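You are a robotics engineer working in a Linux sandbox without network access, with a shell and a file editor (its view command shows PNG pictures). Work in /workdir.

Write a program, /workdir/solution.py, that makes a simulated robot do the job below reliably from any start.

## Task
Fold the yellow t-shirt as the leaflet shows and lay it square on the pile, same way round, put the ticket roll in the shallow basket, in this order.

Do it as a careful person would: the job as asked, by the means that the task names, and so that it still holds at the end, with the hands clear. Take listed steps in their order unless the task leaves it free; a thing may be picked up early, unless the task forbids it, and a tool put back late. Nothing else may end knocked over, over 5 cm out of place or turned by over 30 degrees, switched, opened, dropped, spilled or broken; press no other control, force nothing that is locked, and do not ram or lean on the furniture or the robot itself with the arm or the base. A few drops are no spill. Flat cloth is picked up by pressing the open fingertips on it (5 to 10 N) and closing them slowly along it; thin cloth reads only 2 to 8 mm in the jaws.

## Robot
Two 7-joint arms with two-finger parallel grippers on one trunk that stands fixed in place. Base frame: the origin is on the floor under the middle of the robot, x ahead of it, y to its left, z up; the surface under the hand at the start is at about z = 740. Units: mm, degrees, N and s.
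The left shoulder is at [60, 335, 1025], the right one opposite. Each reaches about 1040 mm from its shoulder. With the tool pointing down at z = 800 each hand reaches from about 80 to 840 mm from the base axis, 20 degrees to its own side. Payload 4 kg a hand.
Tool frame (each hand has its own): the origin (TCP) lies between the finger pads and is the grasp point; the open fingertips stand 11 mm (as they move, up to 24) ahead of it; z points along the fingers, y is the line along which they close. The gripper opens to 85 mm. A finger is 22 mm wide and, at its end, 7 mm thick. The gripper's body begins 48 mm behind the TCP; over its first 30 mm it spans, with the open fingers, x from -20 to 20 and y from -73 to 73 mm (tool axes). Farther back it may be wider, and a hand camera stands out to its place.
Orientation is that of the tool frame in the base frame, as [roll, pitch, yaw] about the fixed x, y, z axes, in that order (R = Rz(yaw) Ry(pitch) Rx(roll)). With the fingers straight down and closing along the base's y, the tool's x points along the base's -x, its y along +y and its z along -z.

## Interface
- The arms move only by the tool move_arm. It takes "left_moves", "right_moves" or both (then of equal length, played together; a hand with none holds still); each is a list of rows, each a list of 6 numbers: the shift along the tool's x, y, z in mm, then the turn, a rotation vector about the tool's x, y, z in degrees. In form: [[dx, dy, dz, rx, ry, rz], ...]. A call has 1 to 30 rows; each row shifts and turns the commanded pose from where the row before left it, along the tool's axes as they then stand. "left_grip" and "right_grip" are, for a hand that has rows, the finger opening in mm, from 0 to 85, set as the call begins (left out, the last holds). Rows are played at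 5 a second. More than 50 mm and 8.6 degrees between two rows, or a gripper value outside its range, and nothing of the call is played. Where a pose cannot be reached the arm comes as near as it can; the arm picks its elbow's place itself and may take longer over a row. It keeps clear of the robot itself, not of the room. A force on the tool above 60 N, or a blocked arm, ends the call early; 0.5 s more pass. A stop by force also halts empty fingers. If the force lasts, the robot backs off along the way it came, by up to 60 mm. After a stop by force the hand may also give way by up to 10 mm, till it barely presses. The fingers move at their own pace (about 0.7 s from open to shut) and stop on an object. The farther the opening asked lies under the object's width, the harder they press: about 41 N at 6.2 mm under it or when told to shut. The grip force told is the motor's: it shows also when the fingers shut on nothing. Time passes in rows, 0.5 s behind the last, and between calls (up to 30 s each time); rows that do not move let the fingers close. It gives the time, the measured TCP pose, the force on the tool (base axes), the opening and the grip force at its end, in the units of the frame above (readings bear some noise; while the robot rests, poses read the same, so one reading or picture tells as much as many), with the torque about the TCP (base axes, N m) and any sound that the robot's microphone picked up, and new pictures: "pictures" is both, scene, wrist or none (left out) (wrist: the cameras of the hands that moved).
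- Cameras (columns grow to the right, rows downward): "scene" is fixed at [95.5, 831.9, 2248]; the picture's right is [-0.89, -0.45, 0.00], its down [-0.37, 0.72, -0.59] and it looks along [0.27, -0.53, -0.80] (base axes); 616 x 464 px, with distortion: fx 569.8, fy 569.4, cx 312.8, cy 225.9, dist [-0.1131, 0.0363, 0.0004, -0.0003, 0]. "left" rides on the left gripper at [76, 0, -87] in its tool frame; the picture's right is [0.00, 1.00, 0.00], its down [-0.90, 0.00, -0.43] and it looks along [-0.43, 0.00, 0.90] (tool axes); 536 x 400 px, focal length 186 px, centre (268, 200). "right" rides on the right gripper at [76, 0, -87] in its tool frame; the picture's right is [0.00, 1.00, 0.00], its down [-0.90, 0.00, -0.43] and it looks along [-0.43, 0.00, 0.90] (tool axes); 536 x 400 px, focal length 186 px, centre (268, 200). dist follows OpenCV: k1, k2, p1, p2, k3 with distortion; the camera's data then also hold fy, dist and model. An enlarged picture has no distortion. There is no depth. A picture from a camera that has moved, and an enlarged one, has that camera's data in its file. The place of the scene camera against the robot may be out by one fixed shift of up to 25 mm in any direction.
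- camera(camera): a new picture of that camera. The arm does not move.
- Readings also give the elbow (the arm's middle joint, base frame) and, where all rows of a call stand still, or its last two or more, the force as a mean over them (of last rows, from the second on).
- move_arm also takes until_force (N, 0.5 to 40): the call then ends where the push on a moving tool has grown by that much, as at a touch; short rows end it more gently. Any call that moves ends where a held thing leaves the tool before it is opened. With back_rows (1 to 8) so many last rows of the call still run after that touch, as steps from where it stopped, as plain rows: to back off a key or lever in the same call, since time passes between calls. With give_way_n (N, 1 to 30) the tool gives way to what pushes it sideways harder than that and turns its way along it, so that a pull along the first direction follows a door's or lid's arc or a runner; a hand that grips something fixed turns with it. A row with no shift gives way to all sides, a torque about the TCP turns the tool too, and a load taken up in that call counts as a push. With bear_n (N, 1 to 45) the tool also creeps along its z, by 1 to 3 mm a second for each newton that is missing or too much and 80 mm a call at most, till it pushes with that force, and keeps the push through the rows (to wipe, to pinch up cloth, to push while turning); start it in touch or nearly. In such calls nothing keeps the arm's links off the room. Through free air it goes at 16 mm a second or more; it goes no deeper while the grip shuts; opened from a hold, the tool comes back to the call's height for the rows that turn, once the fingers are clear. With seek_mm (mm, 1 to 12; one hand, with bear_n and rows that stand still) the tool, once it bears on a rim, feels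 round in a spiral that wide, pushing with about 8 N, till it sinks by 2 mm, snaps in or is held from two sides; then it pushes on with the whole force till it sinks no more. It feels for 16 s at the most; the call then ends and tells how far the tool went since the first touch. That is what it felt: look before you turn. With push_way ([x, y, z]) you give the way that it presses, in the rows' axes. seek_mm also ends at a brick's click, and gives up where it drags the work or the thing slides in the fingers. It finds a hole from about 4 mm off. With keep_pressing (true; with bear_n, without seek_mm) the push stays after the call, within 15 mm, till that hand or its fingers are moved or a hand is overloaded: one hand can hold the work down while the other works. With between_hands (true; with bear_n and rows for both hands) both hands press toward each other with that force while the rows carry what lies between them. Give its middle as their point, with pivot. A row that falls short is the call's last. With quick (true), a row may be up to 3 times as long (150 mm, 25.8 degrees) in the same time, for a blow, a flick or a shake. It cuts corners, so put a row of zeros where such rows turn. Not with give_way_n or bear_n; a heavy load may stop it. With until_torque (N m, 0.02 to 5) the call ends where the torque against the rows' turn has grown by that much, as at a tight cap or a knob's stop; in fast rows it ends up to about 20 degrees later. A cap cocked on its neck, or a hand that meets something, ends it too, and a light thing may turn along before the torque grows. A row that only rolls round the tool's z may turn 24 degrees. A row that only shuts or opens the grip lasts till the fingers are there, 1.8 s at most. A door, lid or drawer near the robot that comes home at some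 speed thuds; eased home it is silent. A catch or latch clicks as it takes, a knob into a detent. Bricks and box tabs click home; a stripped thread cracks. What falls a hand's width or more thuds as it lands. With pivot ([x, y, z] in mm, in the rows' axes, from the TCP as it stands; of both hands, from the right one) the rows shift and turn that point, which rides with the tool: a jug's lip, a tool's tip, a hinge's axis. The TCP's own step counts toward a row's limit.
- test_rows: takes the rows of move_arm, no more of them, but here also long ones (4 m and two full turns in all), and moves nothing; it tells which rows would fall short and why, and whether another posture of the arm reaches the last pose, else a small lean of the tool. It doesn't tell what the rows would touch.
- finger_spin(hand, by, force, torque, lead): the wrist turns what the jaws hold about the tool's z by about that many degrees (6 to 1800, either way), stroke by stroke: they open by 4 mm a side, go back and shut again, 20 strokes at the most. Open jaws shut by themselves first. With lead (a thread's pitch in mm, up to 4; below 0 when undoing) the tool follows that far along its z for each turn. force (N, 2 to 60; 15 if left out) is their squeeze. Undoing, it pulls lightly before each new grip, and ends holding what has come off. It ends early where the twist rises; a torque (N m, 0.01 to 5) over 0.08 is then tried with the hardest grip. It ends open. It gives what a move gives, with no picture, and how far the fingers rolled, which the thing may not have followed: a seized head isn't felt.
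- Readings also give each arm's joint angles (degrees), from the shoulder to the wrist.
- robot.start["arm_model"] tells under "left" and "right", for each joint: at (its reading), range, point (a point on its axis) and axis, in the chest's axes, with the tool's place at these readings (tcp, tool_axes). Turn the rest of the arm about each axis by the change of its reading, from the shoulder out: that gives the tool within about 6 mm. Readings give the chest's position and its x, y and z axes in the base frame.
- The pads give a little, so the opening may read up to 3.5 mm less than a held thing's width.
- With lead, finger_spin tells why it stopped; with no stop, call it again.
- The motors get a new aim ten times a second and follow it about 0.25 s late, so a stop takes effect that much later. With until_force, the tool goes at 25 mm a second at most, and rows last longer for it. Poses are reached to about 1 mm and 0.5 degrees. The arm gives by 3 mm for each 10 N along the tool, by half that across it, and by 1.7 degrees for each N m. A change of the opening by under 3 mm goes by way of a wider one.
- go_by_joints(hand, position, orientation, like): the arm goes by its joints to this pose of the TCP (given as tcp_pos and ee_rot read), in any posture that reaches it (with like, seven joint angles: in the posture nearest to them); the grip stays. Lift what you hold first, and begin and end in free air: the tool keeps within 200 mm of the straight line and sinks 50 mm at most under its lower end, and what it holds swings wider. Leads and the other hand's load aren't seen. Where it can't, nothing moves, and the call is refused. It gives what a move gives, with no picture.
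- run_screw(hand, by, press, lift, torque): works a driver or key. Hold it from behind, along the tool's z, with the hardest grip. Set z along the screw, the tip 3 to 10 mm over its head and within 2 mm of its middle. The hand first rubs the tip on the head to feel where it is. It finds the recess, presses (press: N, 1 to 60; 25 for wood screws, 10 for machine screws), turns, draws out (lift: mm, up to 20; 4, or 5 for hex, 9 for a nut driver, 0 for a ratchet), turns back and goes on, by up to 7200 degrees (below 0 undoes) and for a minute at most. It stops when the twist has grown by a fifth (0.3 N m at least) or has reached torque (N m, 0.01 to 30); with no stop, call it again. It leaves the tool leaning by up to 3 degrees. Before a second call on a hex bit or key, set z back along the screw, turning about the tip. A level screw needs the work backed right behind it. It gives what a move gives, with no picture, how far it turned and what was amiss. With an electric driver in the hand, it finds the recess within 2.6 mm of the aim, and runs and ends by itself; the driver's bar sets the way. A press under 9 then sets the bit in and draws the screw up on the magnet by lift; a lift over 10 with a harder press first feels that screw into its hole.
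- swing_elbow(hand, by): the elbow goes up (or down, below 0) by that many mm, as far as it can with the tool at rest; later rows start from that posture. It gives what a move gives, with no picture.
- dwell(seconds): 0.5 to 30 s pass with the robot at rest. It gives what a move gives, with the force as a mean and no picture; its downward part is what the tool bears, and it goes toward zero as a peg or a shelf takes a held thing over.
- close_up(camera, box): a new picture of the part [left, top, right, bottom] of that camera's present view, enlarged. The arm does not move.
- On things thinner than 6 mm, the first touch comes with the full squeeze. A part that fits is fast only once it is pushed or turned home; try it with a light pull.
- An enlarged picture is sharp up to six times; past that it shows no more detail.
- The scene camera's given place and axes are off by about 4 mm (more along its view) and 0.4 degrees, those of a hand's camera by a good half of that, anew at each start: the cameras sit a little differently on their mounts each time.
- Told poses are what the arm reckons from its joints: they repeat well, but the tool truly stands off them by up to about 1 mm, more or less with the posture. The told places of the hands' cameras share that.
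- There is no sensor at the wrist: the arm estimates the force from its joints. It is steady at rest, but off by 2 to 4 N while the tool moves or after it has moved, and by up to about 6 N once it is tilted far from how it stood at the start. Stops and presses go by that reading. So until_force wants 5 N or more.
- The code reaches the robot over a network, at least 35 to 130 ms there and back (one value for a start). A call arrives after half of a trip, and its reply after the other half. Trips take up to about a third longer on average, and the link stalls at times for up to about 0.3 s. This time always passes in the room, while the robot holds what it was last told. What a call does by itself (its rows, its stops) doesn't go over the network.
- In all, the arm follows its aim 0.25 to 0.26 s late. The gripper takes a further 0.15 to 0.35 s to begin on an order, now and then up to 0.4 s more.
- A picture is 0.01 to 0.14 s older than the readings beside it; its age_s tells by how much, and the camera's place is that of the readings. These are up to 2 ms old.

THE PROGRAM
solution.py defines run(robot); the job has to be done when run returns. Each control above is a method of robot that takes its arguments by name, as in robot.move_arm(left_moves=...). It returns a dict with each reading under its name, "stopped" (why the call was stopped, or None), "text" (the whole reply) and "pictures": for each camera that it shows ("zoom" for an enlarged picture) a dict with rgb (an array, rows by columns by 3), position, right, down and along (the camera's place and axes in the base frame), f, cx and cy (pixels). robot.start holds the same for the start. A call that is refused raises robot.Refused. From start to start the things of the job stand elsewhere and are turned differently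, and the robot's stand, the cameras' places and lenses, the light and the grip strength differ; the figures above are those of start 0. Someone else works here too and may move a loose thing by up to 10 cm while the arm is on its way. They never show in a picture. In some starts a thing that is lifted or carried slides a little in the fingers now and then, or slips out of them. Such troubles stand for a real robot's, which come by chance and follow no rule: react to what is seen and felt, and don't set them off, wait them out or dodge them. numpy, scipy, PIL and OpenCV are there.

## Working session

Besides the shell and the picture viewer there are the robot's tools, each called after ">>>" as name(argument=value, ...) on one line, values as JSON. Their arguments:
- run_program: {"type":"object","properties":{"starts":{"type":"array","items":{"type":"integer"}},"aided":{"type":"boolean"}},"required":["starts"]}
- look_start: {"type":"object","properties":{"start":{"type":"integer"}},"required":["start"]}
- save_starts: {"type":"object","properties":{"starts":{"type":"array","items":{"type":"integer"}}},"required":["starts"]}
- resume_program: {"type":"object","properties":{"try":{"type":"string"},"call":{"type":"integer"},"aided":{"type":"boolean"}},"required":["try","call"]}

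Start 0 reads:
clock: 0.0
left_tcp_pos: [425.4, 175.1, 1073.7]
left_ee_rot: [180.0, 0.0, -179.9]
left_ft_force: [0.0, 0.0, 0.0]
left_wrist_torque: [0.0, 0.0, 0.0]
left_grip_width: 85.1
left_finger_force: 0.0
left_joint angles: [-1.5, 14.5, -31.8, 87.0, 7.6, 80.7, 149.3]
left_elbow: [160.9, 339.3, 1432.8]
right_tcp_pos: [399.8, -657.4, 1030.5]
right_ee_rot: [-180.0, 0.0, -180.0]
right_ft_force: [0.0, 0.0, 0.0]
right_wrist_torque: [0.0, 0.0, 0.0]
right_grip_width: 85.1
right_finger_force: 0.1
right_joint angles: [-33.3, 23.3, 16.5, 80.4, -6.6, 77.2, -130.0]
right_elbow: [197.9, -427.1, 1410.0]
chest position: [0.0, -0.1, 1024.7]
chest axes: [[1.0, 0.0004, 0.0], [-0.0004, 1.0, 0.0], [0.0, 0.0, 1.0]]
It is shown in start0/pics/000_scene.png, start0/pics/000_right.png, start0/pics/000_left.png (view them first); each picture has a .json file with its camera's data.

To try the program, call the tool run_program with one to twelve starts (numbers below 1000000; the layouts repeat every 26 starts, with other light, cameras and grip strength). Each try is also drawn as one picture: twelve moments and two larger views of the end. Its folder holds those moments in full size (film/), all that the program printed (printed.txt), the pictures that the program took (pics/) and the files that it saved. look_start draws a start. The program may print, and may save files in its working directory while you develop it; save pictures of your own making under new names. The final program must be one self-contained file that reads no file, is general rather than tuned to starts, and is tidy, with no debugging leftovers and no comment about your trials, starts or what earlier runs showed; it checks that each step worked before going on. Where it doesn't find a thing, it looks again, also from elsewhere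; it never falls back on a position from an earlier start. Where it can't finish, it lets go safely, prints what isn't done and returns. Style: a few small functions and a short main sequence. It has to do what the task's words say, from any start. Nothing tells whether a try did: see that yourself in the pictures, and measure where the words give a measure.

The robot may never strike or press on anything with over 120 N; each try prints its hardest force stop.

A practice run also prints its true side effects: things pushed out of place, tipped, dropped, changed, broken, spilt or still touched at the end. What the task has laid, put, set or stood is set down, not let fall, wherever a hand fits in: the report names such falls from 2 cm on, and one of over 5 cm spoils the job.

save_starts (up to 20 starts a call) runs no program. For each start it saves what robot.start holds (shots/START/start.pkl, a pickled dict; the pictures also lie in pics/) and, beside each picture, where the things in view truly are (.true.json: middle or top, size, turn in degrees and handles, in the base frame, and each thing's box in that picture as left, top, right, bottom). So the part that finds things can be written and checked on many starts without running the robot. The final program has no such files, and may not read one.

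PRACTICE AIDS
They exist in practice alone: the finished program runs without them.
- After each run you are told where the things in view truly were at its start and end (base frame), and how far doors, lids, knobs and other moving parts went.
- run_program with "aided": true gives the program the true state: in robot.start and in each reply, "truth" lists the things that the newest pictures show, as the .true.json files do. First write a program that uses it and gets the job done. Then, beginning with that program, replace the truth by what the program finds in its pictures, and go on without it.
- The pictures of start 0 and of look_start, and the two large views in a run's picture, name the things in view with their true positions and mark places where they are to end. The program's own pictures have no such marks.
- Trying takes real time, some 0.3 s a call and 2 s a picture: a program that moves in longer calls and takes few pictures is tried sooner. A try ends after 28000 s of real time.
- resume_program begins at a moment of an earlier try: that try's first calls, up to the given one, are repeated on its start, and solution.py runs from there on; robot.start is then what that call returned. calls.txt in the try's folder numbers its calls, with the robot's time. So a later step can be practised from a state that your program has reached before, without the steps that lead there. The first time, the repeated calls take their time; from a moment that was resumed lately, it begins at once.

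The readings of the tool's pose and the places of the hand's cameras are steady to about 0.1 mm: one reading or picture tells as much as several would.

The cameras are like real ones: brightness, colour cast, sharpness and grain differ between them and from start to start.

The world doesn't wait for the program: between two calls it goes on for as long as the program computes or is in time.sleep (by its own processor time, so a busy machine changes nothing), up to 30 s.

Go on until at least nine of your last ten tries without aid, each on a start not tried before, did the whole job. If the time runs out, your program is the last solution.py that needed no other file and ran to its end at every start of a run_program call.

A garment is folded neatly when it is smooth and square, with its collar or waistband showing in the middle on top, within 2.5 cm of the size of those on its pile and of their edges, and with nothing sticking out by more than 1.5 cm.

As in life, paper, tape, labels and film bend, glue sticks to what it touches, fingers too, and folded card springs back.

```bash
cd /workdir; ls -laR . | head -50; cat start0/pics/*.json; nproc; free -g; python3 -c "import cv2, scipy, numpy; print(cv2.__version__, scipy.__version__, numpy.__version__)"
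```

```text
.:
total 16
drwxr-xr-x  4 agent agent 4096 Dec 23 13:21 .
drwxr-xr-x 22 root  root  4096 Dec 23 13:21 ..
drwxr-xr-x  2 agent agent 4096 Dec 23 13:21 pics
drwxr-xr-x  3 agent agent 4096 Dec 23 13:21 start0

./pics:
total 8
drwxr-xr-x 2 agent agent 4096 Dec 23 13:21 .
drwxr-xr-x 4 agent agent 4096 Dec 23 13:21 ..

./start0:
total 12
drwxr-xr-x 3 agent agent 4096 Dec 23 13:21 .
drwxr-xr-x 4 agent agent 4096 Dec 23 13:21 ..
drwxr-xr-x 2 agent agent 4096 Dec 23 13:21 pics

./start0/pics:
total 984
drwxr-xr-x 2 agent agent   4096 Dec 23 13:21 .
drwxr-xr-x 3 agent agent   4096 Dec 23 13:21 ..
-rw-r--r-- 1 agent agent    193 Jan  1  1970 000_left.json
-rw-r--r-- 1 agent agent 314785 Jan  1  1970 000_left.png
-rw-r--r-- 1 agent agent    195 Jan  1  1970 000_right.json
-rw-r--r-- 1 agent agent 262490 Jan  1  1970 000_right.png
-rw-r--r-- 1 agent agent    274 Jan  1  1970 000_scene.json
-rw-r--r-- 1 agent agent 404415 Jan  1  1970 000_scene.png
{"position": [347.9, 174.6, 1161.4], "right": [-0.0013, 1.0, 0.0009], "down": [0.9025, 0.0008, 0.4307], "along": [0.4307, 0.0012, -0.9025], "f": 185.6, "cx": 268.0, "cy": 200.0, "age_s": 0.105}{"position": [322.5, -657.3, 1117.5], "right": [-0.0002, 1.0, 0.0012], "down": [0.9025, -0.0003, 0.4307], "along": [0.4307, 0.0011, -0.9025], "f": 185.6, "cx": 268.0, "cy": 200.0, "age_s": 0.125}{"position": [95.5, 831.9, 2248.0], "right": [-0.8911, -0.4539, 0.0], "down": [-0.3652, 0.717, -0.5938], "along": [0.2695, -0.5291, -0.8046], "f": 569.8, "cx": 312.8, "cy": 225.9, "fy": 569.4, "dist": [-0.1131, 0.0363, 0.0004, -0.0003, 0], "model": "radial", "age_s": 0.119}2
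               total        used        free      shared  buff/cache   available
Mem:               3           0           3           0           0           3
Swap:              0           0           0
4.12.0 1.16.1 2.3.5
```

View /workdir/start0/pics/000_scene.png

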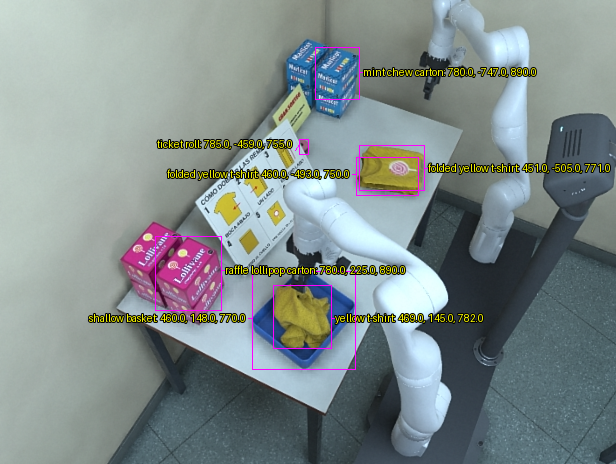

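View /workdir/start0/pics/000_right.png

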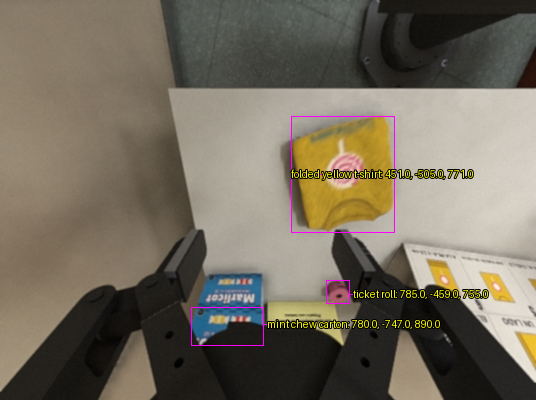

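View /workdir/start0/pics/000_left.png

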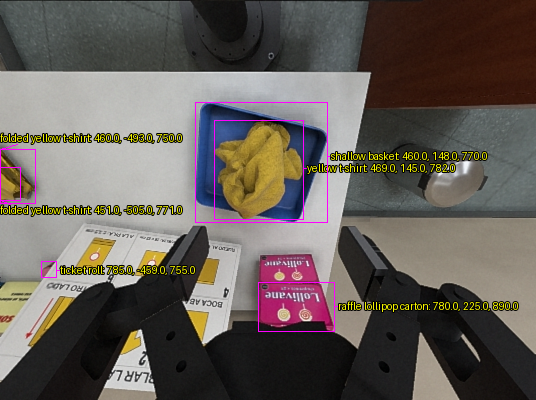

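```bash
cd /workdir; cat > solution.py <<'E'
import numpy as np, cv2, pickle
def save(n,p): cv2.imwrite(n+'.png', p['rgb'][:,:,::-1])
def run(robot):
    s=robot.start
    print({k:v for k,v in s.items() if k!='pictures'})
    for n,b in dict(a=[190,115,330,275],b=[190,160,270,240],c=[235,120,315,200],d=[345,135,435,205],e=[255,270,355,370]).items():
        r=robot.close_up(camera='scene',box=b); save('z'+n,r['pictures']['zoom'])
        print({k:v for k,v in r['pictures']['zoom'].items() if k!='rgb'})
    r=robot.move_arm(left_moves=[[-10,-35,0,0,0,0]]*10,pictures='both')
    print(r['text'])
    r=robot.move_arm(left_moves=[[0,0,0,0,-5,0]]*4,pictures='both')
    print(r['text'])
    r=robot.close_up(camera='left',box=[120,60,420,300]); save('zl',r['pictures']['zoom'])
E
```

```text
(no output)
```

>>> run_program(starts=[0], aided=true)

```text
start 0: the program ran to its end; ended at 6 s after 8 calls; force stops 0; side effects: none; picture: runs/001_start0/film.png
truly, at the start (base frame, mm): yellow t-shirt middle [469.0, 145.0, 782.0], its own corners (two of the hem, then the upper outer ends) [[444.0, 116.0, 746.0], [467.0, 170.0, 745.0], [464.0, 233.0, 745.0], [504.0, 85.0, 745.0]], the middle of its top edge [469.0, 191.0, 796.0], 18% lying open; ticket roll middle [785.0, -459.0, 755.0], turned 9.0 degrees; folded yellow t-shirt middle [451.0, -505.0, 771.0], turned -74.0 degrees; shallow basket middle [460.0, 148.0, 770.0], turned -102.0 degrees; folded yellow t-shirt middle [460.0, -493.0, 750.0], turned -76.0 degrees; raffle lollipop carton middle [780.0, 225.0, 890.0], turned -92.0 degrees; mint chew carton middle [780.0, -747.0, 890.0], turned -93.0 degrees
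truly, at the end (base frame, mm): yellow t-shirt middle [469.0, 145.0, 782.0], its own corners (two of the hem, then the upper outer ends) [[444.0, 116.0, 746.0], [467.0, 170.0, 745.0], [464.0, 233.0, 745.0], [504.0, 85.0, 745.0]], the middle of its top edge [469.0, 191.0, 796.0], 18% lying open; ticket roll middle [785.0, -459.0, 755.0], turned 9.0 degrees; folded yellow t-shirt middle [451.0, -505.0, 771.0], turned -74.0 degrees; folded yellow t-shirt middle [460.0, -493.0, 750.0], turned -76.0 degrees; leaflet middle [750.0, -125.0, 873.0], turned -100.0 degrees; mint chew carton middle [780.0, -747.0, 890.0], turned -93.0 degrees; shallow basket middle [460.0, 148.0, 770.0], turned -102.0 degrees
52,  0.717 , -0.5938]), 'along': array([ 0.2695, -0.5291, -0.8046]), 'f': 3267.7, 'cx': 785.0, 'cy': 380.8, 'age_s': 0.126}
{'position': array([  95.5,  831.9, 2248. ]), 'right': array([-0.8911, -0.4539,  0.    ]), 'down': array([-0.3652,  0.717 , -0.5938]), 'along': array([ 0.2695, -0.5291, -0.8046]), 'f': 3260.5, 'cx': 525.6, 'cy': 610.2, 'age_s': 0.123}
{'position': array([  95.5,  831.9, 2248. ]), 'right': array([-0.8911, -0.4539,  0.    ]), 'down': array([-0.3652,  0.717 , -0.5938]), 'along': array([ 0.2695, -0.5291, -0.8046]), 'f': 3717.7, 'cx': -199.4, 'cy': 598.3, 'age_s': 0.117}
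{'position': array([  95.5,  831.9, 2248. ]), 'right': array([-0.8911, -0.4539,  0.    ]), 'down': array([-0.3652,  0.717 , -0.5938]), 'along': array([ 0.2695, -0.5291, -0.8046]), 'f': 2601.1, 'cx': 343.8, 'cy': -201.8, 'age_s': 0.124}
clock: 3.8
left_tcp_pos: [511.3, -127.1, 1073.0]
left_ee_rot: [-179.8, 0.3, 180.0]
left_ft_force: [1.9, -0.4, -0.2]
left_wrist_torque: [0.12, 0.15, -0.19]
left_grip_width: 85.1
left_finger_force: 0.1
left_joint angles: [44.1, 58.8, -25.5, 6.3, 24.2, 115.1, 133.0]
left_elbow: [321.9, 85.0, 1245.2]
left hand out of reach, approached as far as the arm can: row 9 (row 9: joint 4, 6 at its end (1 is at the shoulder); short by 13.0 mm and 0.0 degrees)
right_tcp_pos: [399.6, -657.5, 1030.5]
right_ee_rot: [-180.0, 0.0, -180.0]
right_ft_force: [0.3, 0.3, 0.5]
right_wrist_torque: [-0.17, 0.05, 0.09]
right_grip_width: 85.1
right_finger_force: 0.0
right_joint angles: [-33.3, 23.3, 16.5, 80.4, -6.6, 77.2, -130.0]
right_elbow: [197.9, -427.1, 1410.0]
left joints allow a turn about the tool's z of: [40.0, -310.0]
chest position: [0.0, -0.1, 1024.7]
chest axes: [[1.0, 0.0, 0.0], [0.0, 1.0, 0.0], [0.0, 0.0, 1.0]]
clock: 5.4
left_tcp_pos: [511.3, -127.4, 1073.5]
left_ee_rot: [-179.6, 20.0, -179.7]
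left_ft_force: [1.7, -1.0, 2.0]
left_wrist_torque: [0.2, 0.25, 0.05]
left_grip_width: 85.1
left_finger_force: 0.1
left_joint angles: [43.4, 39.6, -22.7, 50.3, 31.6, 82.3, 118.2]
left_elbow: [257.1, 151.0, 1350.9]
right_tcp_pos: [399.6, -657.6, 1030.3]
right_ee_rot: [-180.0, 0.0, -180.0]
right_ft_force: [0.1, 0.3, 0.4]
right_wrist_torque: [-0.19, -0.01, 0.07]
right_grip_width: 85.1
right_finger_force: 0.1
right_joint angles: [-33.3, 23.4, 16.5, 80.4, -6.6, 77.2, -130.0]
right_elbow: [197.9, -427.1, 1410.0]
left joints allow a turn about the tool's z of: [60.0, -320.0]
chest position: [0.0, -0.1, 1024.7]
chest axes: [[1.0, 0.0, 0.0], [0.0, 1.0, 0.0], [0.0, 0.0, 1.0]]
```

>>> save_starts(starts=[0,1,2,3,4,5,6,7,8,9,10,11,12,13,14,15,16,17,18,19])

```text
shots/0: start.pkl, pics/000_scene.true.json, pics/000_right.true.json, pics/000_left.true.json
shots/1: start.pkl, pics/000_scene.true.json, pics/000_right.true.json, pics/000_left.true.json
shots/2: start.pkl, pics/000_scene.true.json, pics/000_right.true.json, pics/000_left.true.json
shots/3: start.pkl, pics/000_scene.true.json, pics/000_right.true.json, pics/000_left.true.json
shots/4: start.pkl, pics/000_scene.true.json, pics/000_right.true.json, pics/000_left.true.json
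shots/5: start.pkl, pics/000_scene.true.json, pics/000_right.true.json, pics/000_left.true.json
shots/6: start.pkl, pics/000_scene.true.json, pics/000_right.true.json, pics/000_left.true.json
shots/7: start.pkl, pics/000_scene.true.json, pics/000_right.true.json, pics/000_left.true.json
shots/8: start.pkl, pics/000_scene.true.json, pics/000_right.true.json, pics/000_left.true.json
shots/9: start.pkl, pics/000_scene.true.json, pics/000_right.true.json, pics/000_left.true.json
shots/10: start.pkl, pics/000_scene.true.json, pics/000_right.true.json, pics/000_left.true.json
shots/11: start.pkl, pics/000_scene.true.json, pics/000_right.true.json, pics/000_left.true.json
shots/12: start.pkl, pics/000_scene.true.json, pics/000_right.true.json, pics/000_left.true.json
shots/13: start.pkl, pics/000_scene.true.json, pics/000_right.true.json, pics/000_left.true.json
shots/14: start.pkl, pics/000_scene.true.json, pics/000_right.true.json, pics/000_left.true.json
shots/15: start.pkl, pics/000_scene.true.json, pics/000_right.true.json, pics/000_left.true.json
shots/16: start.pkl, pics/000_scene.true.json, pics/000_right.true.json, pics/000_left.true.json
shots/17: start.pkl, pics/000_scene.true.json, pics/000_right.true.json, pics/000_left.true.json
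shots/18: start.pkl, pics/000_scene.true.json, pics/000_right.true.json, pics/000_left.true.json
shots/19: start.pkl, pics/000_scene.true.json, pics/000_right.true.json, pics/000_left.true.json
```

>>> save_starts(starts=[20,21,22,23,24,25])

```text
shots/20: start.pkl, pics/000_scene.true.json, pics/000_right.true.json, pics/000_left.true.json
shots/21: start.pkl, pics/000_scene.true.json, pics/000_right.true.json, pics/000_left.true.json
shots/22: start.pkl, pics/000_scene.true.json, pics/000_right.true.json, pics/000_left.true.json
shots/23: start.pkl, pics/000_scene.true.json, pics/000_right.true.json, pics/000_left.true.json
shots/24: start.pkl, pics/000_scene.true.json, pics/000_right.true.json, pics/000_left.true.json
shots/25: start.pkl, pics/000_scene.true.json, pics/000_right.true.json, pics/000_left.true.json
```

```bash
cd /workdir; ls -R runs/001_start0; cat runs/001_start0/printed.txt | head -5; cat runs/001_start0/calls.txt; cat shots/0/pics/000_scene.true.json
```

```text
runs/001_start0:
calls.txt
film
film.png
pics
printed.txt
solution.py
za.png
zb.png
zc.png
zd.png
ze.png
zl.png

runs/001_start0/film:
00_0s.png
01_0s.png
02_4s.png
03_4s.png
04_4s.png
05_4s.png
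06_5s.png
07_5s.png
08_5s.png
09_5s.png
10_6s.png
11_6s.png

runs/001_start0/pics:
000_left.json
000_left.png
000_right.json
000_right.png
000_scene.json
000_scene.png
001_zoom.json
001_zoom.png
002_zoom.json
002_zoom.png
003_zoom.json
003_zoom.png
004_zoom.json
004_zoom.png
005_zoom.json
005_zoom.png
006_left.json
006_left.png
006_scene.json
006_scene.png
007_left.json
007_left.png
007_scene.json
007_scene.png
008_zoom.json
008_zoom.png
{'stopped': None, 'text': 'clock: 0.0\nleft_tcp_pos: [425.4, 175.1, 1073.7]\nleft_ee_rot: [180.0, 0.0, -179.9]\nleft_ft_force: [0.0, 0.0, 0.0]\nleft_wrist_torque: [0.0, 0.0, 0.0]\nleft_grip_width: 85.1\nleft_finger_force: 0.0\nleft_joint angles: [-1.5, 14.5, -31.8, 87.0, 7.6, 80.7, 149.3]\nleft_elbow: [160.9, 339.3, 1432.8]\nright_tcp_pos: [399.8, -657.4, 1030.5]\nright_ee_rot: [-180.0, 0.0, -180.0]\nright_ft_force: [0.0, 0.0, 0.0]\nright_wrist_torque: [0.0, 0.0, 0.0]\nright_grip_width: 85.1\nright_finger_force: 0.1\nright_joint angles: [-33.3, 23.3, 16.5, 80.4, -6.6, 77.2, -130.0]\nright_elbow: [197.9, -427.1, 1410.0]\nchest position: [0.0, -0.1, 1024.7]\nchest axes: [[1.0, 0.0004, 0.0], [-0.0004, 1.0, 0.0], [0.0, 0.0, 1.0]]', 'clock': 0.0, 'left_tcp_pos': [425.4, 175.1, 1073.7], 'left_ee_rot': [180.0, 0.0, -179.9], 'left_ft_force': [0.0, 0.0, 0.0], 'left_wrist_torque': [0.0, 0.0, 0.0], 'left_grip_width': 85.1, 'left_finger_force': 0.0, 'left_joint angles': [-1.5, 14.5, -31.8, 87.0, 7.6, 80.7, 149.3], 'left_elbow': [160.9, 339.3, 1432.8], 'right_tcp_pos': [399.8, -657.4, 1030.5], 'right_ee_rot': [-180.0, 0.0, -180.0], 'right_ft_force': [0.0, 0.0, 0.0], 'right_wrist_torque': [0.0, 0.0, 0.0], 'right_grip_width': 85.1, 'right_finger_force': 0.1, 'right_joint angles': [-33.3, 23.3, 16.5, 80.4, -6.6, 77.2, -130.0], 'right_elbow': [197.9, -427.1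, 1410.0], 'chest position': [0.0, -0.1, 1024.7], 'chest axes': [[1.0, 0.0004, 0.0], [-0.0004, 1.0, 0.0], [0.0, 0.0, 1.0]], 'truth': [{'name': 'yellow t-shirt', 'centre': [469.0, 145.0, 782.0], 'corners': [[377.0, 191.0, 746.0], [431.0, 55.0, 761.0], [557.0, 114.0, 805.0], [478.0, 245.0, 752.0]], 'top_z': 867.0, 'own_corners': [[444.0, 116.0, 746.0], [467.0, 170.0, 745.0], [464.0, 233.0, 745.0], [504.0, 85.0, 745.0]], 'lies_open': 0.18, 'neck': [469.0, 191.0, 796.0]}, {'name': 'ticket roll', 'centre': [785.0, -459.0, 755.0], 'size': [54.0, 51.0, 30.0], 'yaw': 9.0, 'tilt': 0, 'foot_top_z': [740.0, 770.0]}, {'name': 'folded yellow t-shirt', 'centre': [451.0, -505.0, 771.0], 'size': [189.0, 229.0, 21.0], 'yaw': -74.0, 'tilt': 0, 'foot_top_z': [761.0, 782.0]}, {'name': 'shallow basket', 'centre': [460.0, 148.0, 770.0], 'size': [236.0, 206.0, 60.0], 'yaw': -102.0, 'tilt': 0, 'foot_top_z': [740.0, 800.0]}, {'name': 'folded yellow t-shirt', 'centre': [460.0, -493.0, 750.0], 'size': [189.0, 229.0, 21.0], 'yaw': -76.0, 'tilt': 0, 'foot_top_z': [738.0, 762.0]}, {'name': 'raffle lollipop carton', 'centre': [780.0, 225.0, 890.0], 'size': [150.0, 100.0, 100.0], 'yaw': -92.0, 'tilt': 0, 'foot_top_z': [840.0, 940.0]}, {'name': 'mint chew carton', 'centre': [780.0, -747.0, 890.0], 'size': [150.0, 100.0, 100.0], 'yaw': -93.0, 'tilt': 0, 'foot_top_z': [840.0, 940.0]}], 'arm_model': {'left': {'at': [-1.54, 14.45, -31.77, 86.96, 7.64, 80.74, 149.3], 'range': [[-175.0, 175.0], [-126.0, 126.0], [-175.0, 175.0], [2.0, 145.0], [-175.0, 175.0], [-117.0, 117.0], [-175.0, 175.0]], 'point': [[60.0, 330.0, -128.4], [59.9, 335.4, 0.0], [112.2, 343.1, 203.7], [161.6, 339.1, 408.3], [335.4, 228.7, 375.6], [425.3, 175.2, 358.6], [425.2, 175.0, 191.2]], 'axis': [[0.0, 0.0, -1.0], [-0.0268, 0.9996, 0.0],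 [0.2495, 0.0067, 0.9684], [0.4868, 0.8636, -0.1314], [0.8491, -0.5032, -0.1606], [0.5097, 0.8603, -0.0002], [0.0002, -0.0003, -1.0]], 'slides': [False, False, False, False, False, False, False], 'tcp': [425.3, 175.0, 49.1], 'tool_axes': [[-1.0, -0.0009, -0.0002], [-0.0009, 1.0, -0.0003], [0.0002, -0.0003, -1.0]]}, 'right': {'at': [-33.3, 23.32, 16.48, 80.4, -6.63, 77.21, -130.03], 'range': [[-175.0, 175.0], [-126.0, 126.0], [-175.0, 175.0], [2.0, 145.0], [-175.0, 175.0], [-117.0, 117.0], [-175.0, 175.0]], 'point': [[60.0, -330.0, -128.4], [57.0, -334.5, 0.0], [123.2, -385.6, 193.2], [197.5, -427.1, 385.7], [333.0, -578.6, 338.9], [399.6, -657.5, 315.4], [399.8, -657.4, 148.0]], 'axis': [[0.0, 0.0, 1.0], [0.5491, 0.8358, 0.0], [-0.3309, 0.2174, -0.9183], [0.7443, 0.6584, -0.1123], [-0.6272, 0.7468, 0.2211], [0.7658, 0.6431, 0.0002], [-0.0003, 0.0, 1.0]], 'slides': [False, False, False, False, False, False, False], 'tcp': [399.8, -657.4, 5.9], 'tool_axes': [[-1.0, 0.0002, -0.0003], [0.0002, 1.0, 0.0], [0.0003, 0.0, -1.0]]}}}
{'position': array([  95.5,  831.9, 2248. ]), 'right': array([-0.8911, -0.4539,  0.    ]), 'down': array([-0.3652,  0.717 , -0.5938]), 'along': array([ 0.2695, -0.5291, -0.8046]), 'f': 1630.3, 'cx': 460.5, 'cy': 320.7, 'age_s': 0.096}
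{'position': array([  95.5,  831.9, 2248. ]), 'right': array([-0.8911, -0.4539,  0.    ]), 'down': array([-0.3652,  0.717 , -0.5938]), 'along': array([ 0.2695, -0.5291, -0.8046]), 'f': 3267.7, 'cx': 785.0, 'cy': 380.8, 'age_s': 0.126}
{'position': array([  95.5,  831.9, 2248. ]), 'right': array([-0.8911, -0.4539,  0.    ]), 'down': array([-0.3652,  0.717 , -0.5938]), 'along': array([ 0.2695, -0.5291, -0.8046]), 'f': 3260.5, 'cx': 525.6, 'cy': 610.2, 'age_s': 0.123}
{'position': array([  95.5,  831.9, 2248. ]), 'right': array([-0.8911, -0.4539,  0.    ]), 'down': array([-0.3652,  0.717 , -0.5938]), 'along': array([ 0.2695, -0.5291, -0.8046]), 'f': 3717.7, 'cx': -199.4, 'cy': 598.3, 'age_s': 0.117}
1 0.1 s close_up
2 0.2 s close_up
3 0.4 s close_up
4 0.5 s close_up
5 0.7 s close_up
6 3.8 s move_arm
7 5.4 s move_arm
8 5.5 s close_up
{"time_s": 0.0, "things": [{"name": "yellow t-shirt", "centre": [469.0, 145.0, 782.0], "corners": [[377.0, 191.0, 746.0], [431.0, 55.0, 761.0], [557.0, 114.0, 805.0], [478.0, 245.0, 752.0]], "top_z": 867.0, "own_corners": [[444.0, 116.0, 746.0], [467.0, 170.0, 745.0], [464.0, 233.0, 745.0], [504.0, 85.0, 745.0]], "lies_open": 0.18, "neck": [469.0, 191.0, 796.0], "box": [273, 285, 331, 348]}, {"name": "ticket roll", "centre": [785.0, -459.0, 755.0], "size": [54.0, 51.0, 30.0], "yaw": 9.0, "tilt": 0, "foot_top_z": [740.0, 770.0], "box": [299, 139, 308, 154]}, {"name": "folded yellow t-shirt", "centre": [451.0, -505.0, 771.0], "size": [189.0, 229.0, 21.0], "yaw": -74.0, "tilt": 0, "foot_top_z": [761.0, 782.0], "box": [359, 145, 424, 190]}, {"name": "shallow basket", "centre": [460.0, 148.0, 770.0], "size": [236.0, 206.0, 60.0], "yaw": -102.0, "tilt": 0, "foot_top_z": [740.0, 800.0], "box": [252, 271, 355, 369]}, {"name": "folded yellow t-shirt", "centre":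 [460.0, -493.0, 750.0], "size": [189.0, 229.0, 21.0], "yaw": -76.0, "tilt": 0, "foot_top_z": [738.0, 762.0], "box": [356, 157, 418, 195]}, {"name": "raffle lollipop carton", "centre": [780.0, 225.0, 890.0], "size": [150.0, 100.0, 100.0], "yaw": -92.0, "tilt": 0, "foot_top_z": [840.0, 940.0], "box": [155, 236, 221, 310]}, {"name": "mint chew carton", "centre": [780.0, -747.0, 890.0], "size": [150.0, 100.0, 100.0], "yaw": -93.0, "tilt": 0, "foot_top_z": [840.0, 940.0], "box": [315, 47, 359, 99]}]}
```

View /workdir/runs/001_start0/film.png

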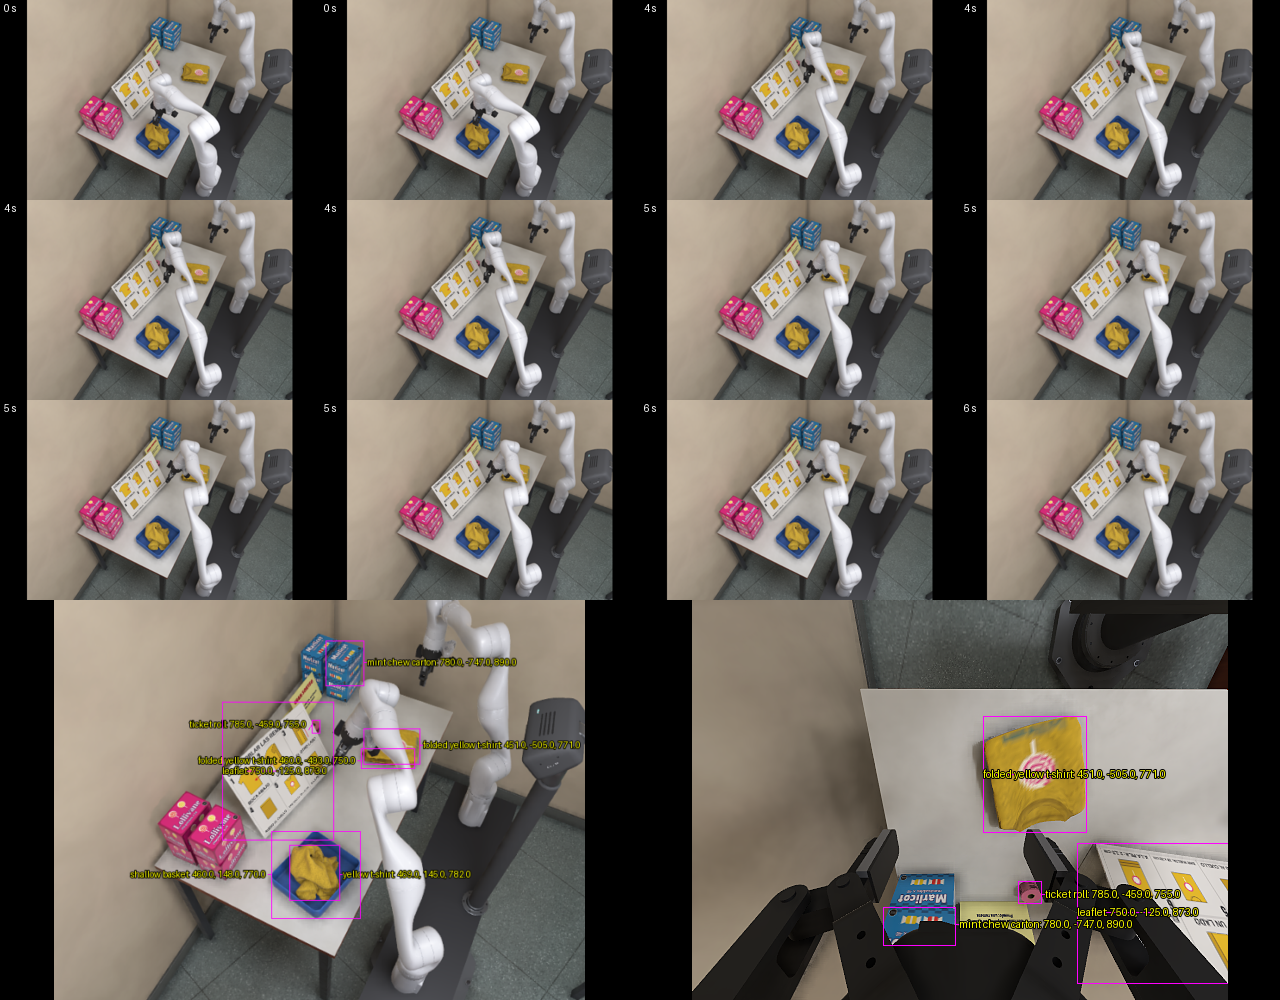

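```bash
cd /workdir; python3 -c "
import cv2
a=cv2.imread('runs/001_start0/zl.png');print(a.shape);cv2.imwrite('pics/leaf.png',cv2.resize(a[::-1,::-1],None,fx=2,fy=2))
a=cv2.imread('runs/001_start0/pics/007_left.png');print(a.shape);cv2.imwrite('pics/leaf2.png',cv2.resize(a[::-1,::-1],None,fx=2,fy=2))
import numpy as np,pickle
ims=[pickle.load(open(f'shots/{i}/start.pkl','rb'))['pictures']['scene']['rgb'][:,:,::-1] for i in range(26)]
print(set(i.shape for i in ims))
ims=[cv2.resize(i,(400,300)) for i in ims]
ims+= [ims[0]*0]*2
cv2.imwrite('pics/all.png',np.vstack([np.hstack(ims[i*4:i*4+4]) for i in range(4)]))
"
```

```text
(400, 536, 3)
(400, 536, 3)
{(464, 616, 3)}
```

View /workdir/pics/leaf2.png

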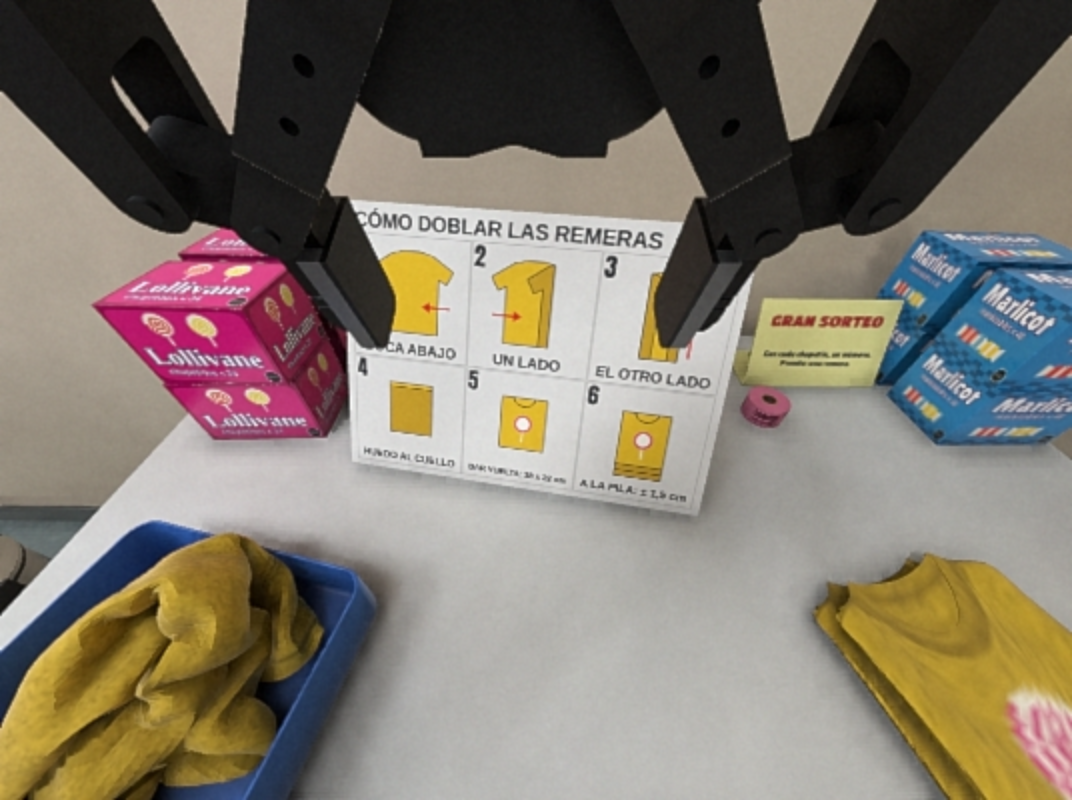

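View /workdir/pics/leaf.png

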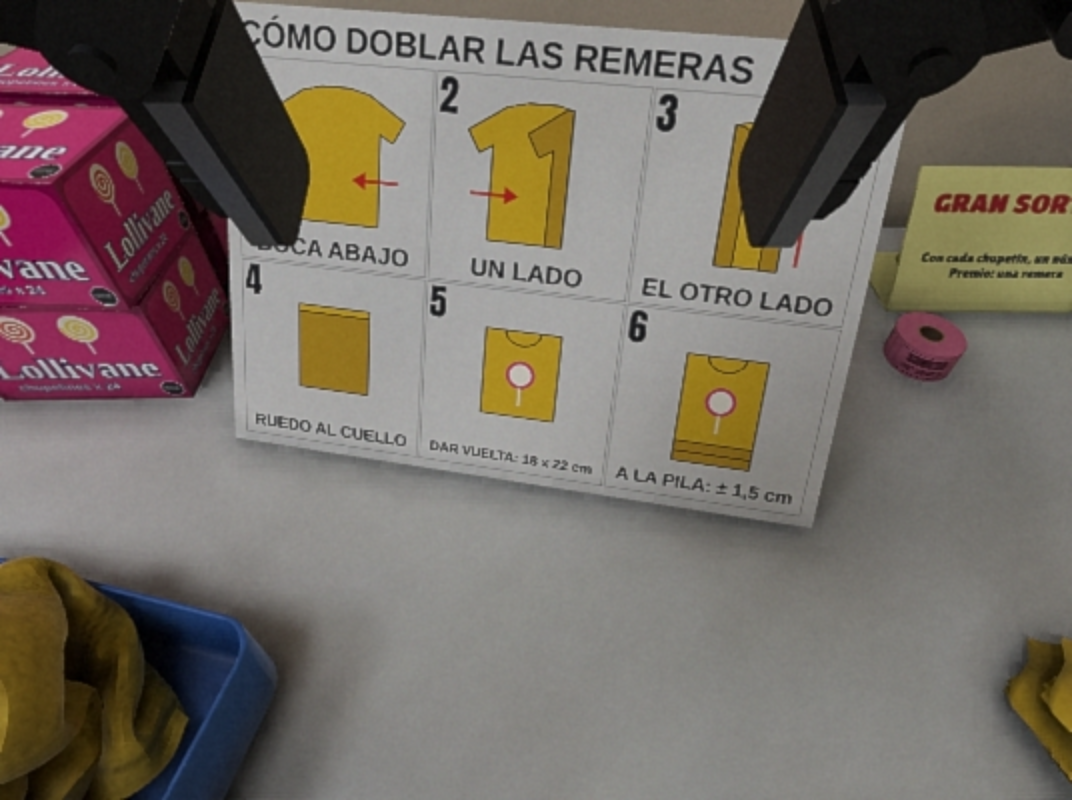

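View /workdir/pics/all.png

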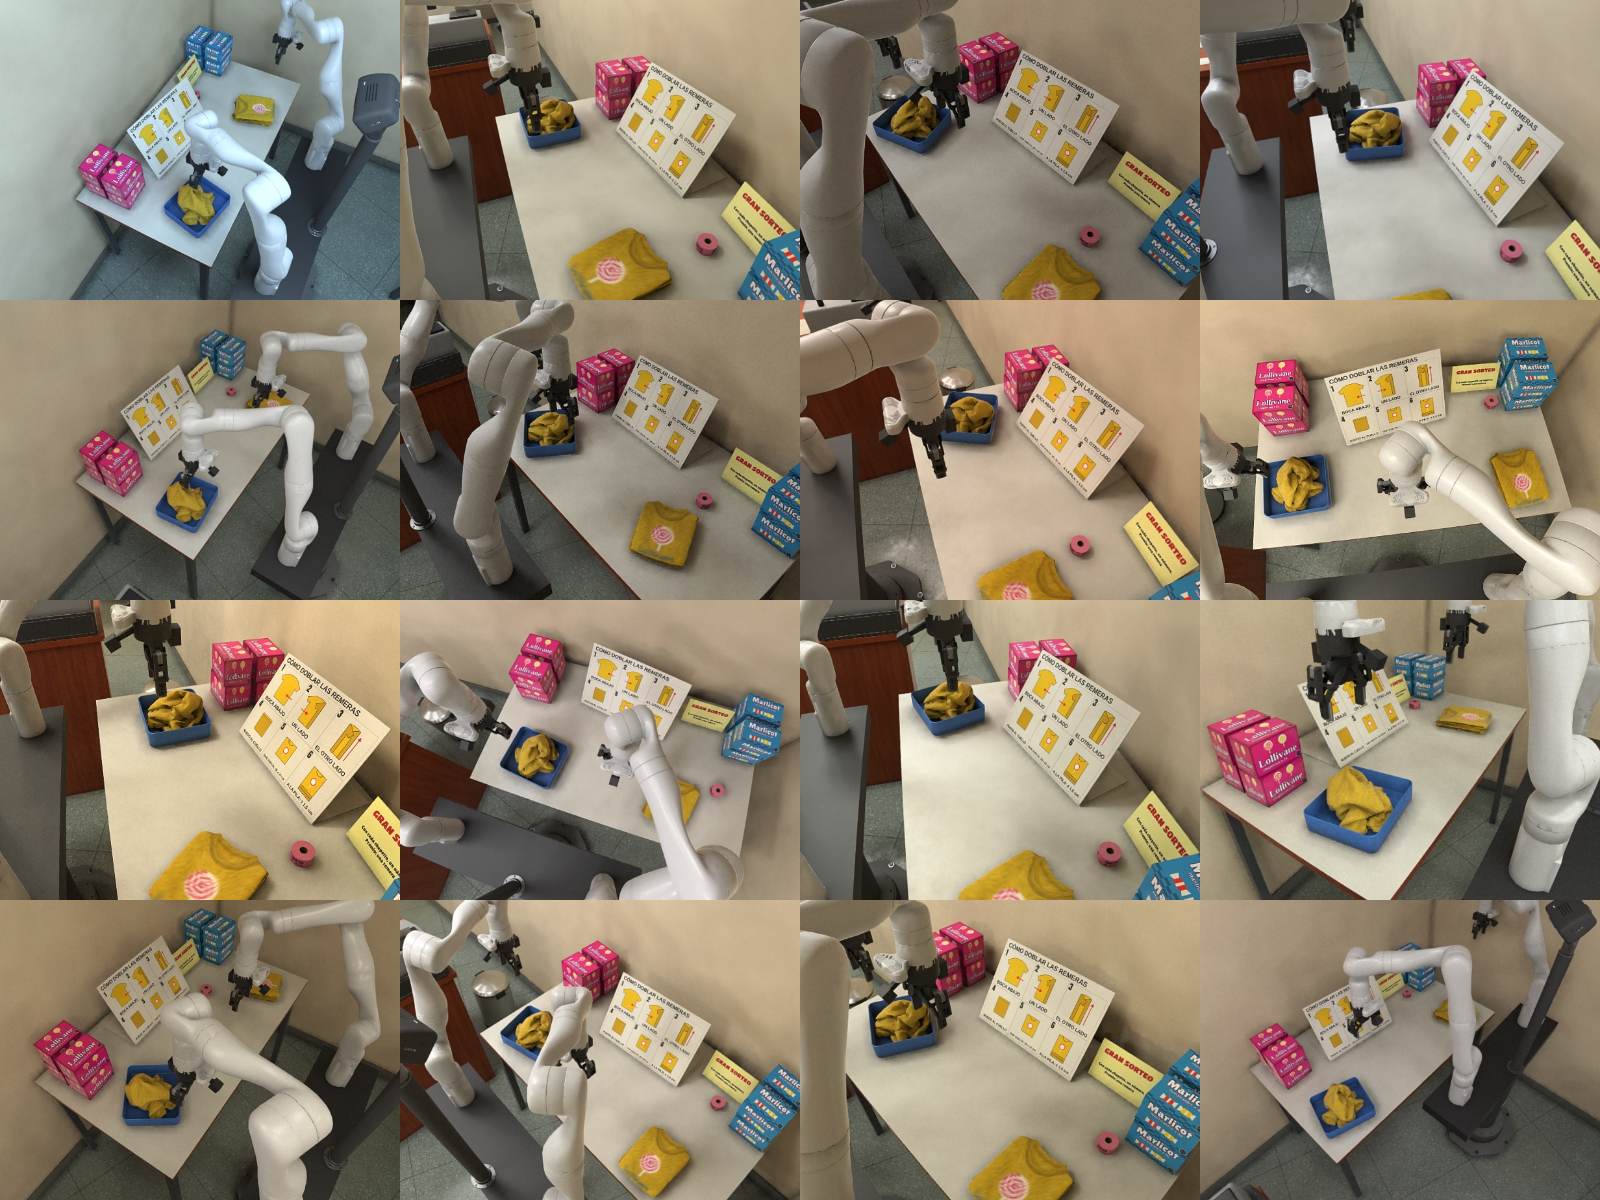

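```bash
cd /workdir; cat > lay.py <<'E'
import json,pickle,numpy as np
for i in range(26):
    T={}
    for c in ('scene','left','right'):
        for t in json.load(open(f'shots/{i}/pics/000_{c}.true.json'))['things']:
            T[(t['name'],t['centre'][2] if 'folded' in t['name'] else 0)]=t
    s=pickle.load(open(f'shots/{i}/start.pkl','rb'))
    print(i,'L',np.round(s['left_tcp_pos']),round(s['left_ee_rot'][2]),'R',np.round(s['right_tcp_pos']),round(s['right_ee_rot'][2]),'cam',np.round(s['pictures']['scene']['position']),round(s['pictures']['scene']['f']),s['pictures']['left']['f'],s['chest position'])
    print('    ',' | '.join(f"{k[0][:8]} {[int(x) for x in t['centre']]} {t.get('yaw','')}" for k,t in sorted(T.items())))
    if i<4:
        print('    ',[(k[0][:8],t.get('size'),t.get('foot_top_z'),t.get('tilt')) for k,t in sorted(T.items())])
E
python3 lay.py; ls -la --time-style=full-iso runs/001_start0 shots/0 shots/19 shots/25 | head -40
```

```text
0 L [ 425.  175. 1074.] -180 R [ 400. -657. 1030.] -180 cam [  96.  832. 2248.] 570 185.6 [0.0, -0.1, 1024.7]
     folded y [460, -493, 750] -76.0 | folded y [451, -505, 771] -74.0 | mint che [780, -747, 890] -93.0 | raffle l [780, 225, 890] -92.0 | shallow  [460, 148, 770] -102.0 | ticket r [785, -459, 755] 9.0 | yellow t [469, 145, 782] 
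     [('folded y', [189.0, 229.0, 21.0], [738.0, 762.0], 0), ('folded y', [189.0, 229.0, 21.0], [761.0, 782.0], 0), ('mint che', [150.0, 100.0, 100.0], [840.0, 940.0], 0), ('raffle l', [150.0, 100.0, 100.0], [840.0, 940.0], 0), ('shallow ', [236.0, 206.0, 60.0], [740.0, 800.0], 0), ('ticket r', [54.0, 51.0, 30.0], [740.0, 770.0], 0), ('yellow t', None, None, None)]
1 L [ 452.  453. 1053.] 180 R [ 375.  -19. 1056.] -180 cam [ 294. -687. 1481.] 497 185.6 [-0.0, 0.1, 1024.8]
     folded y [501, -305, 750] -85.0 | folded y [489, -315, 771] -82.0 | raffle l [780, 425, 790] -88.0 | shallow  [486, 384, 770] -90.0 | ticket r [735, -332, 755] -91.0 | yellow t [495, 383, 782] 
     [('folded y', [189.0, 229.0, 21.0], [738.0, 762.0], 0), ('folded y', [189.0, 229.0, 21.0], [761.0, 782.0], 0), ('raffle l', [150.0, 100.0, 100.0], [740.0, 840.0], 0), ('shallow ', [236.0, 206.0, 60.0], [740.0, 800.0], 0), ('ticket r', [54.0, 51.0, 30.0], [740.0, 770.0], 0), ('yellow t', None, None, None)]
2 L [ 422.  183. 1089.] 180 R [ 436. -147. 1084.] -180 cam [ 182. -690. 1606.] 494 185.6 [0.1, -0.1, 1024.7]
     raffle l [780, 275, 890] -92.0 | shallow  [452, 228, 770] -64.0 | ticket r [636, -509, 755] -88.0 | yellow t [461, 231, 782] 
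     [('raffle l', [150.0, 100.0, 100.0], [840.0, 940.0], 0), ('shallow ', [236.0, 206.0, 60.0], [740.0, 800.0], 0), ('ticket r', [54.0, 51.0, 30.0], [740.0, 770.0], 0), ('yellow t', None, None, None)]
3 L [ 466.  431. 1091.] 180 R [ 376.   16. 1043.] 180 cam [ 365. -591. 1512.] 499 185.6 [-0.1, -0.2, 1024.8]
     raffle l [780, 425, 790] -88.0 | shallow  [510, 346, 770] -100.0 | ticket r [749, -233, 755] -117.0 | yellow t [519, 344, 782] 
     [('raffle l', [150.0, 100.0, 100.0], [740.0, 840.0], 0), ('shallow ', [236.0, 206.0, 60.0], [740.0, 800.0], 0), ('ticket r', [54.0, 51.0, 30.0], [740.0, 770.0], 0), ('yellow t', None, None, None)]
4 L [ 466.  420. 1121.] -180 R [ 454.  -72. 1094.] -180 cam [  21.  992. 2238.] 570 185.6 [0.0, -0.0, 1024.8]
     shallow  [556, 362, 770] -83.0 | ticket r [775, -379, 755] 168.0 | yellow t [565, 362, 782] 
5 L [ 524.  143. 1021.] 180 R [ 410. -208. 1086.] 180 cam [ -40. -960. 1746.] 570 185.6 [0.1, 0.1, 1024.7]
     raffle l [950, 175, 890] -92.0 | shallow  [523, 93, 770] -121.0 | ticket r [743, -547, 755] 85.0 | yellow t [531, 88, 782] 
6 L [ 448.  439. 1122.] -180 R [ 454.  -70. 1069.] -180 cam [ 430. -512. 1581.] 465 185.6 [0.1, -0.0, 1024.8]
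     folded y [593, -330, 750] -89.0 | folded y [582, -335, 771] -87.0 | shallow  [629, 359, 770] -117.0 | ticket r [780, -265, 755] 142.0 | yellow t [637, 354, 782] 
7 L [ 467.  395. 1034.] -180 R [ 373.  -49. 1045.] 180 cam [ 159.   -0. 1869.] 472 185.6 [-0.1, 0.0, 1024.6]
     raffle l [780, 375, 790] -88.0 | shallow  [495, 340, 770] -86.0 | ticket r [773, -465, 755] -147.0 | yellow t [505, 340, 782] 
8 L [ 532.  335. 1023.] -180 R [ 452.  -82. 1081.] -180 cam [ 340. -760. 1454.] 539 185.6 [0.1, -0.0, 1024.7]
     folded y [485, -382, 750] -57.0 | folded y [481, -388, 771] -55.0 | raffle l [900, 325, 790] -88.0 | shallow  [540, 227, 770] -89.0 | ticket r [705, -381, 755] -57.0 | yellow t [550, 226, 782] 
9 L [ 436.  145. 1115.] -180 R [ 480. -255. 1050.] 180 cam [ 275. -280. 1869.] 405 185.6 [-0.0, 0.2, 1024.8]
     folded y [468, -504, 750] -104.0 | folded y [458, -502, 771] -102.0 | leaflet [845, -208, 873] -100.0 | raffle l [780, 225, 890] -92.0 | shallow  [459, 107, 770] -97.0 | ticket r [563, -680, 755] -155.0 | yellow t [469, 105, 782] 
10 L [ 454.  299. 1058.] -180 R [ 453.  -80. 1112.] 180 cam [ 393. -783. 1470.] 536 185.6 [0.0, 0.0, 1024.6]
     leaflet [791, 14, 873] -74.0 | raffle l [780, 375, 790] -88.0 | shallow  [466, 331, 770] -74.0 | ticket r [761, -383, 755] -14.0 | yellow t [475, 333, 782] 
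11 L [ 454.  433. 1080.] -180 R [ 451.  -86. 1073.] 180 cam [  51.  828. 1297.] 465 185.6 [0.2, 0.1, 1024.6]
runs/001_start0:
total 3156
drwxr-xr-x 4 agent agent   4096 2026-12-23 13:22:55.330991732 +0000 .
drwxr-xr-x 3 agent agent   4096 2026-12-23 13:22:33.578992708 +0000 ..
-rw-r--r-- 1 agent agent    136 1970-01-01 00:00:00.000000000 +0000 calls.txt
drwxr-xr-x 2 agent agent   4096 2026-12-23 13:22:55.322991732 +0000 film
-rw-r--r-- 1 agent agent 947660 1970-01-01 00:00:00.000000000 +0000 film.png
drwxr-xr-x 2 agent agent   4096 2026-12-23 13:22:48.775073187 +0000 pics
-rw-r--r-- 1 agent agent   7048 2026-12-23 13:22:48.090992057 +0000 printed.txt
-rw-r--r-- 1 agent agent    737 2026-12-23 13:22:33.583721653 +0000 solution.py
-rw-r--r-- 1 agent agent 430455 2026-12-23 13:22:35.782992609 +0000 za.png
-rw-r--r-- 1 agent agent 402314 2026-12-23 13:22:36.678992569 +0000 zb.png
-rw-r--r-- 1 agent agent 398387 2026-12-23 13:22:37.646992526 +0000 zc.png
-rw-r--r-- 1 agent agent 310131 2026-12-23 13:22:38.466992489 +0000 zd.png
-rw-r--r-- 1 agent agent 367448 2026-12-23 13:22:39.286992452 +0000 ze.png
-rw-r--r-- 1 agent agent 325847 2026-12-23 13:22:48.794992025 +0000 zl.png

shots/0:
total 2112
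drwxr-xr-x  3 agent agent    4096 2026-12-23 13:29:00.402975337 +0000 .
drwxr-xr-x 28 agent agent    4096 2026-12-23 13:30:40.962970821 +0000 ..
drwxr-xr-x  2 agent agent    4096 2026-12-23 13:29:00.182975347 +0000 pics
-rw-r--r--  1 agent agent 2148620 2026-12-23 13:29:00.374176367 +0000 start.pkl

shots/19:
total 2112
drwxr-xr-x  3 agent agent    4096 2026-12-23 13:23:27.704635230 +0000 .
drwxr-xr-x 28 agent agent    4096 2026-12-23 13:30:40.962970821 +0000 ..
drwxr-xr-x  2 agent agent    4096 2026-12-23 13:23:27.498990287 +0000 pics
-rw-r--r--  1 agent agent 2148608 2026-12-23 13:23:27.678679952 +0000 start.pkl

shots/25:
total 2112
drwxr-xr-x  3 agent agent    4096 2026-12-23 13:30:41.418970800 +0000 .
drwxr-xr-x 28 agent agent    4096 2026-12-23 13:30:40.962970821 +0000 ..
drwxr-xr-x  2 agent agent    4096 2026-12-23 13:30:41.182970811 +0000 pics
-rw-r--r--  1 agent agent 2148621 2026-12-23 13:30:41.381613324 +0000 start.pklTraceback (most recent call last):
  File "/workdir/lay.py", line 9, in <module>
    print('    ',' | '.join(f"{k[0][:8]} {[int(x) for x in t['centre']]} {t.get('yaw','')}" for k,t in sorted(T.items())))
                 ~~~~~~~~~~^^^^^^^^^^^^^^^^^^^^^^^^^^^^^^^^^^^^^^^^^^^^^^^^^^^^^^^^^^^^^^^^^^^^^^^^^^^^^^^^^^^^^^^^^^^^^^
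  File "/workdir/lay.py", line 9, in <genexpr>
    print('    ',' | '.join(f"{k[0][:8]} {[int(x) for x in t['centre']]} {t.get('yaw','')}" for k,t in sorted(T.items())))
                                                           ~^^^^^^^^^^
KeyError: 'centre'
```

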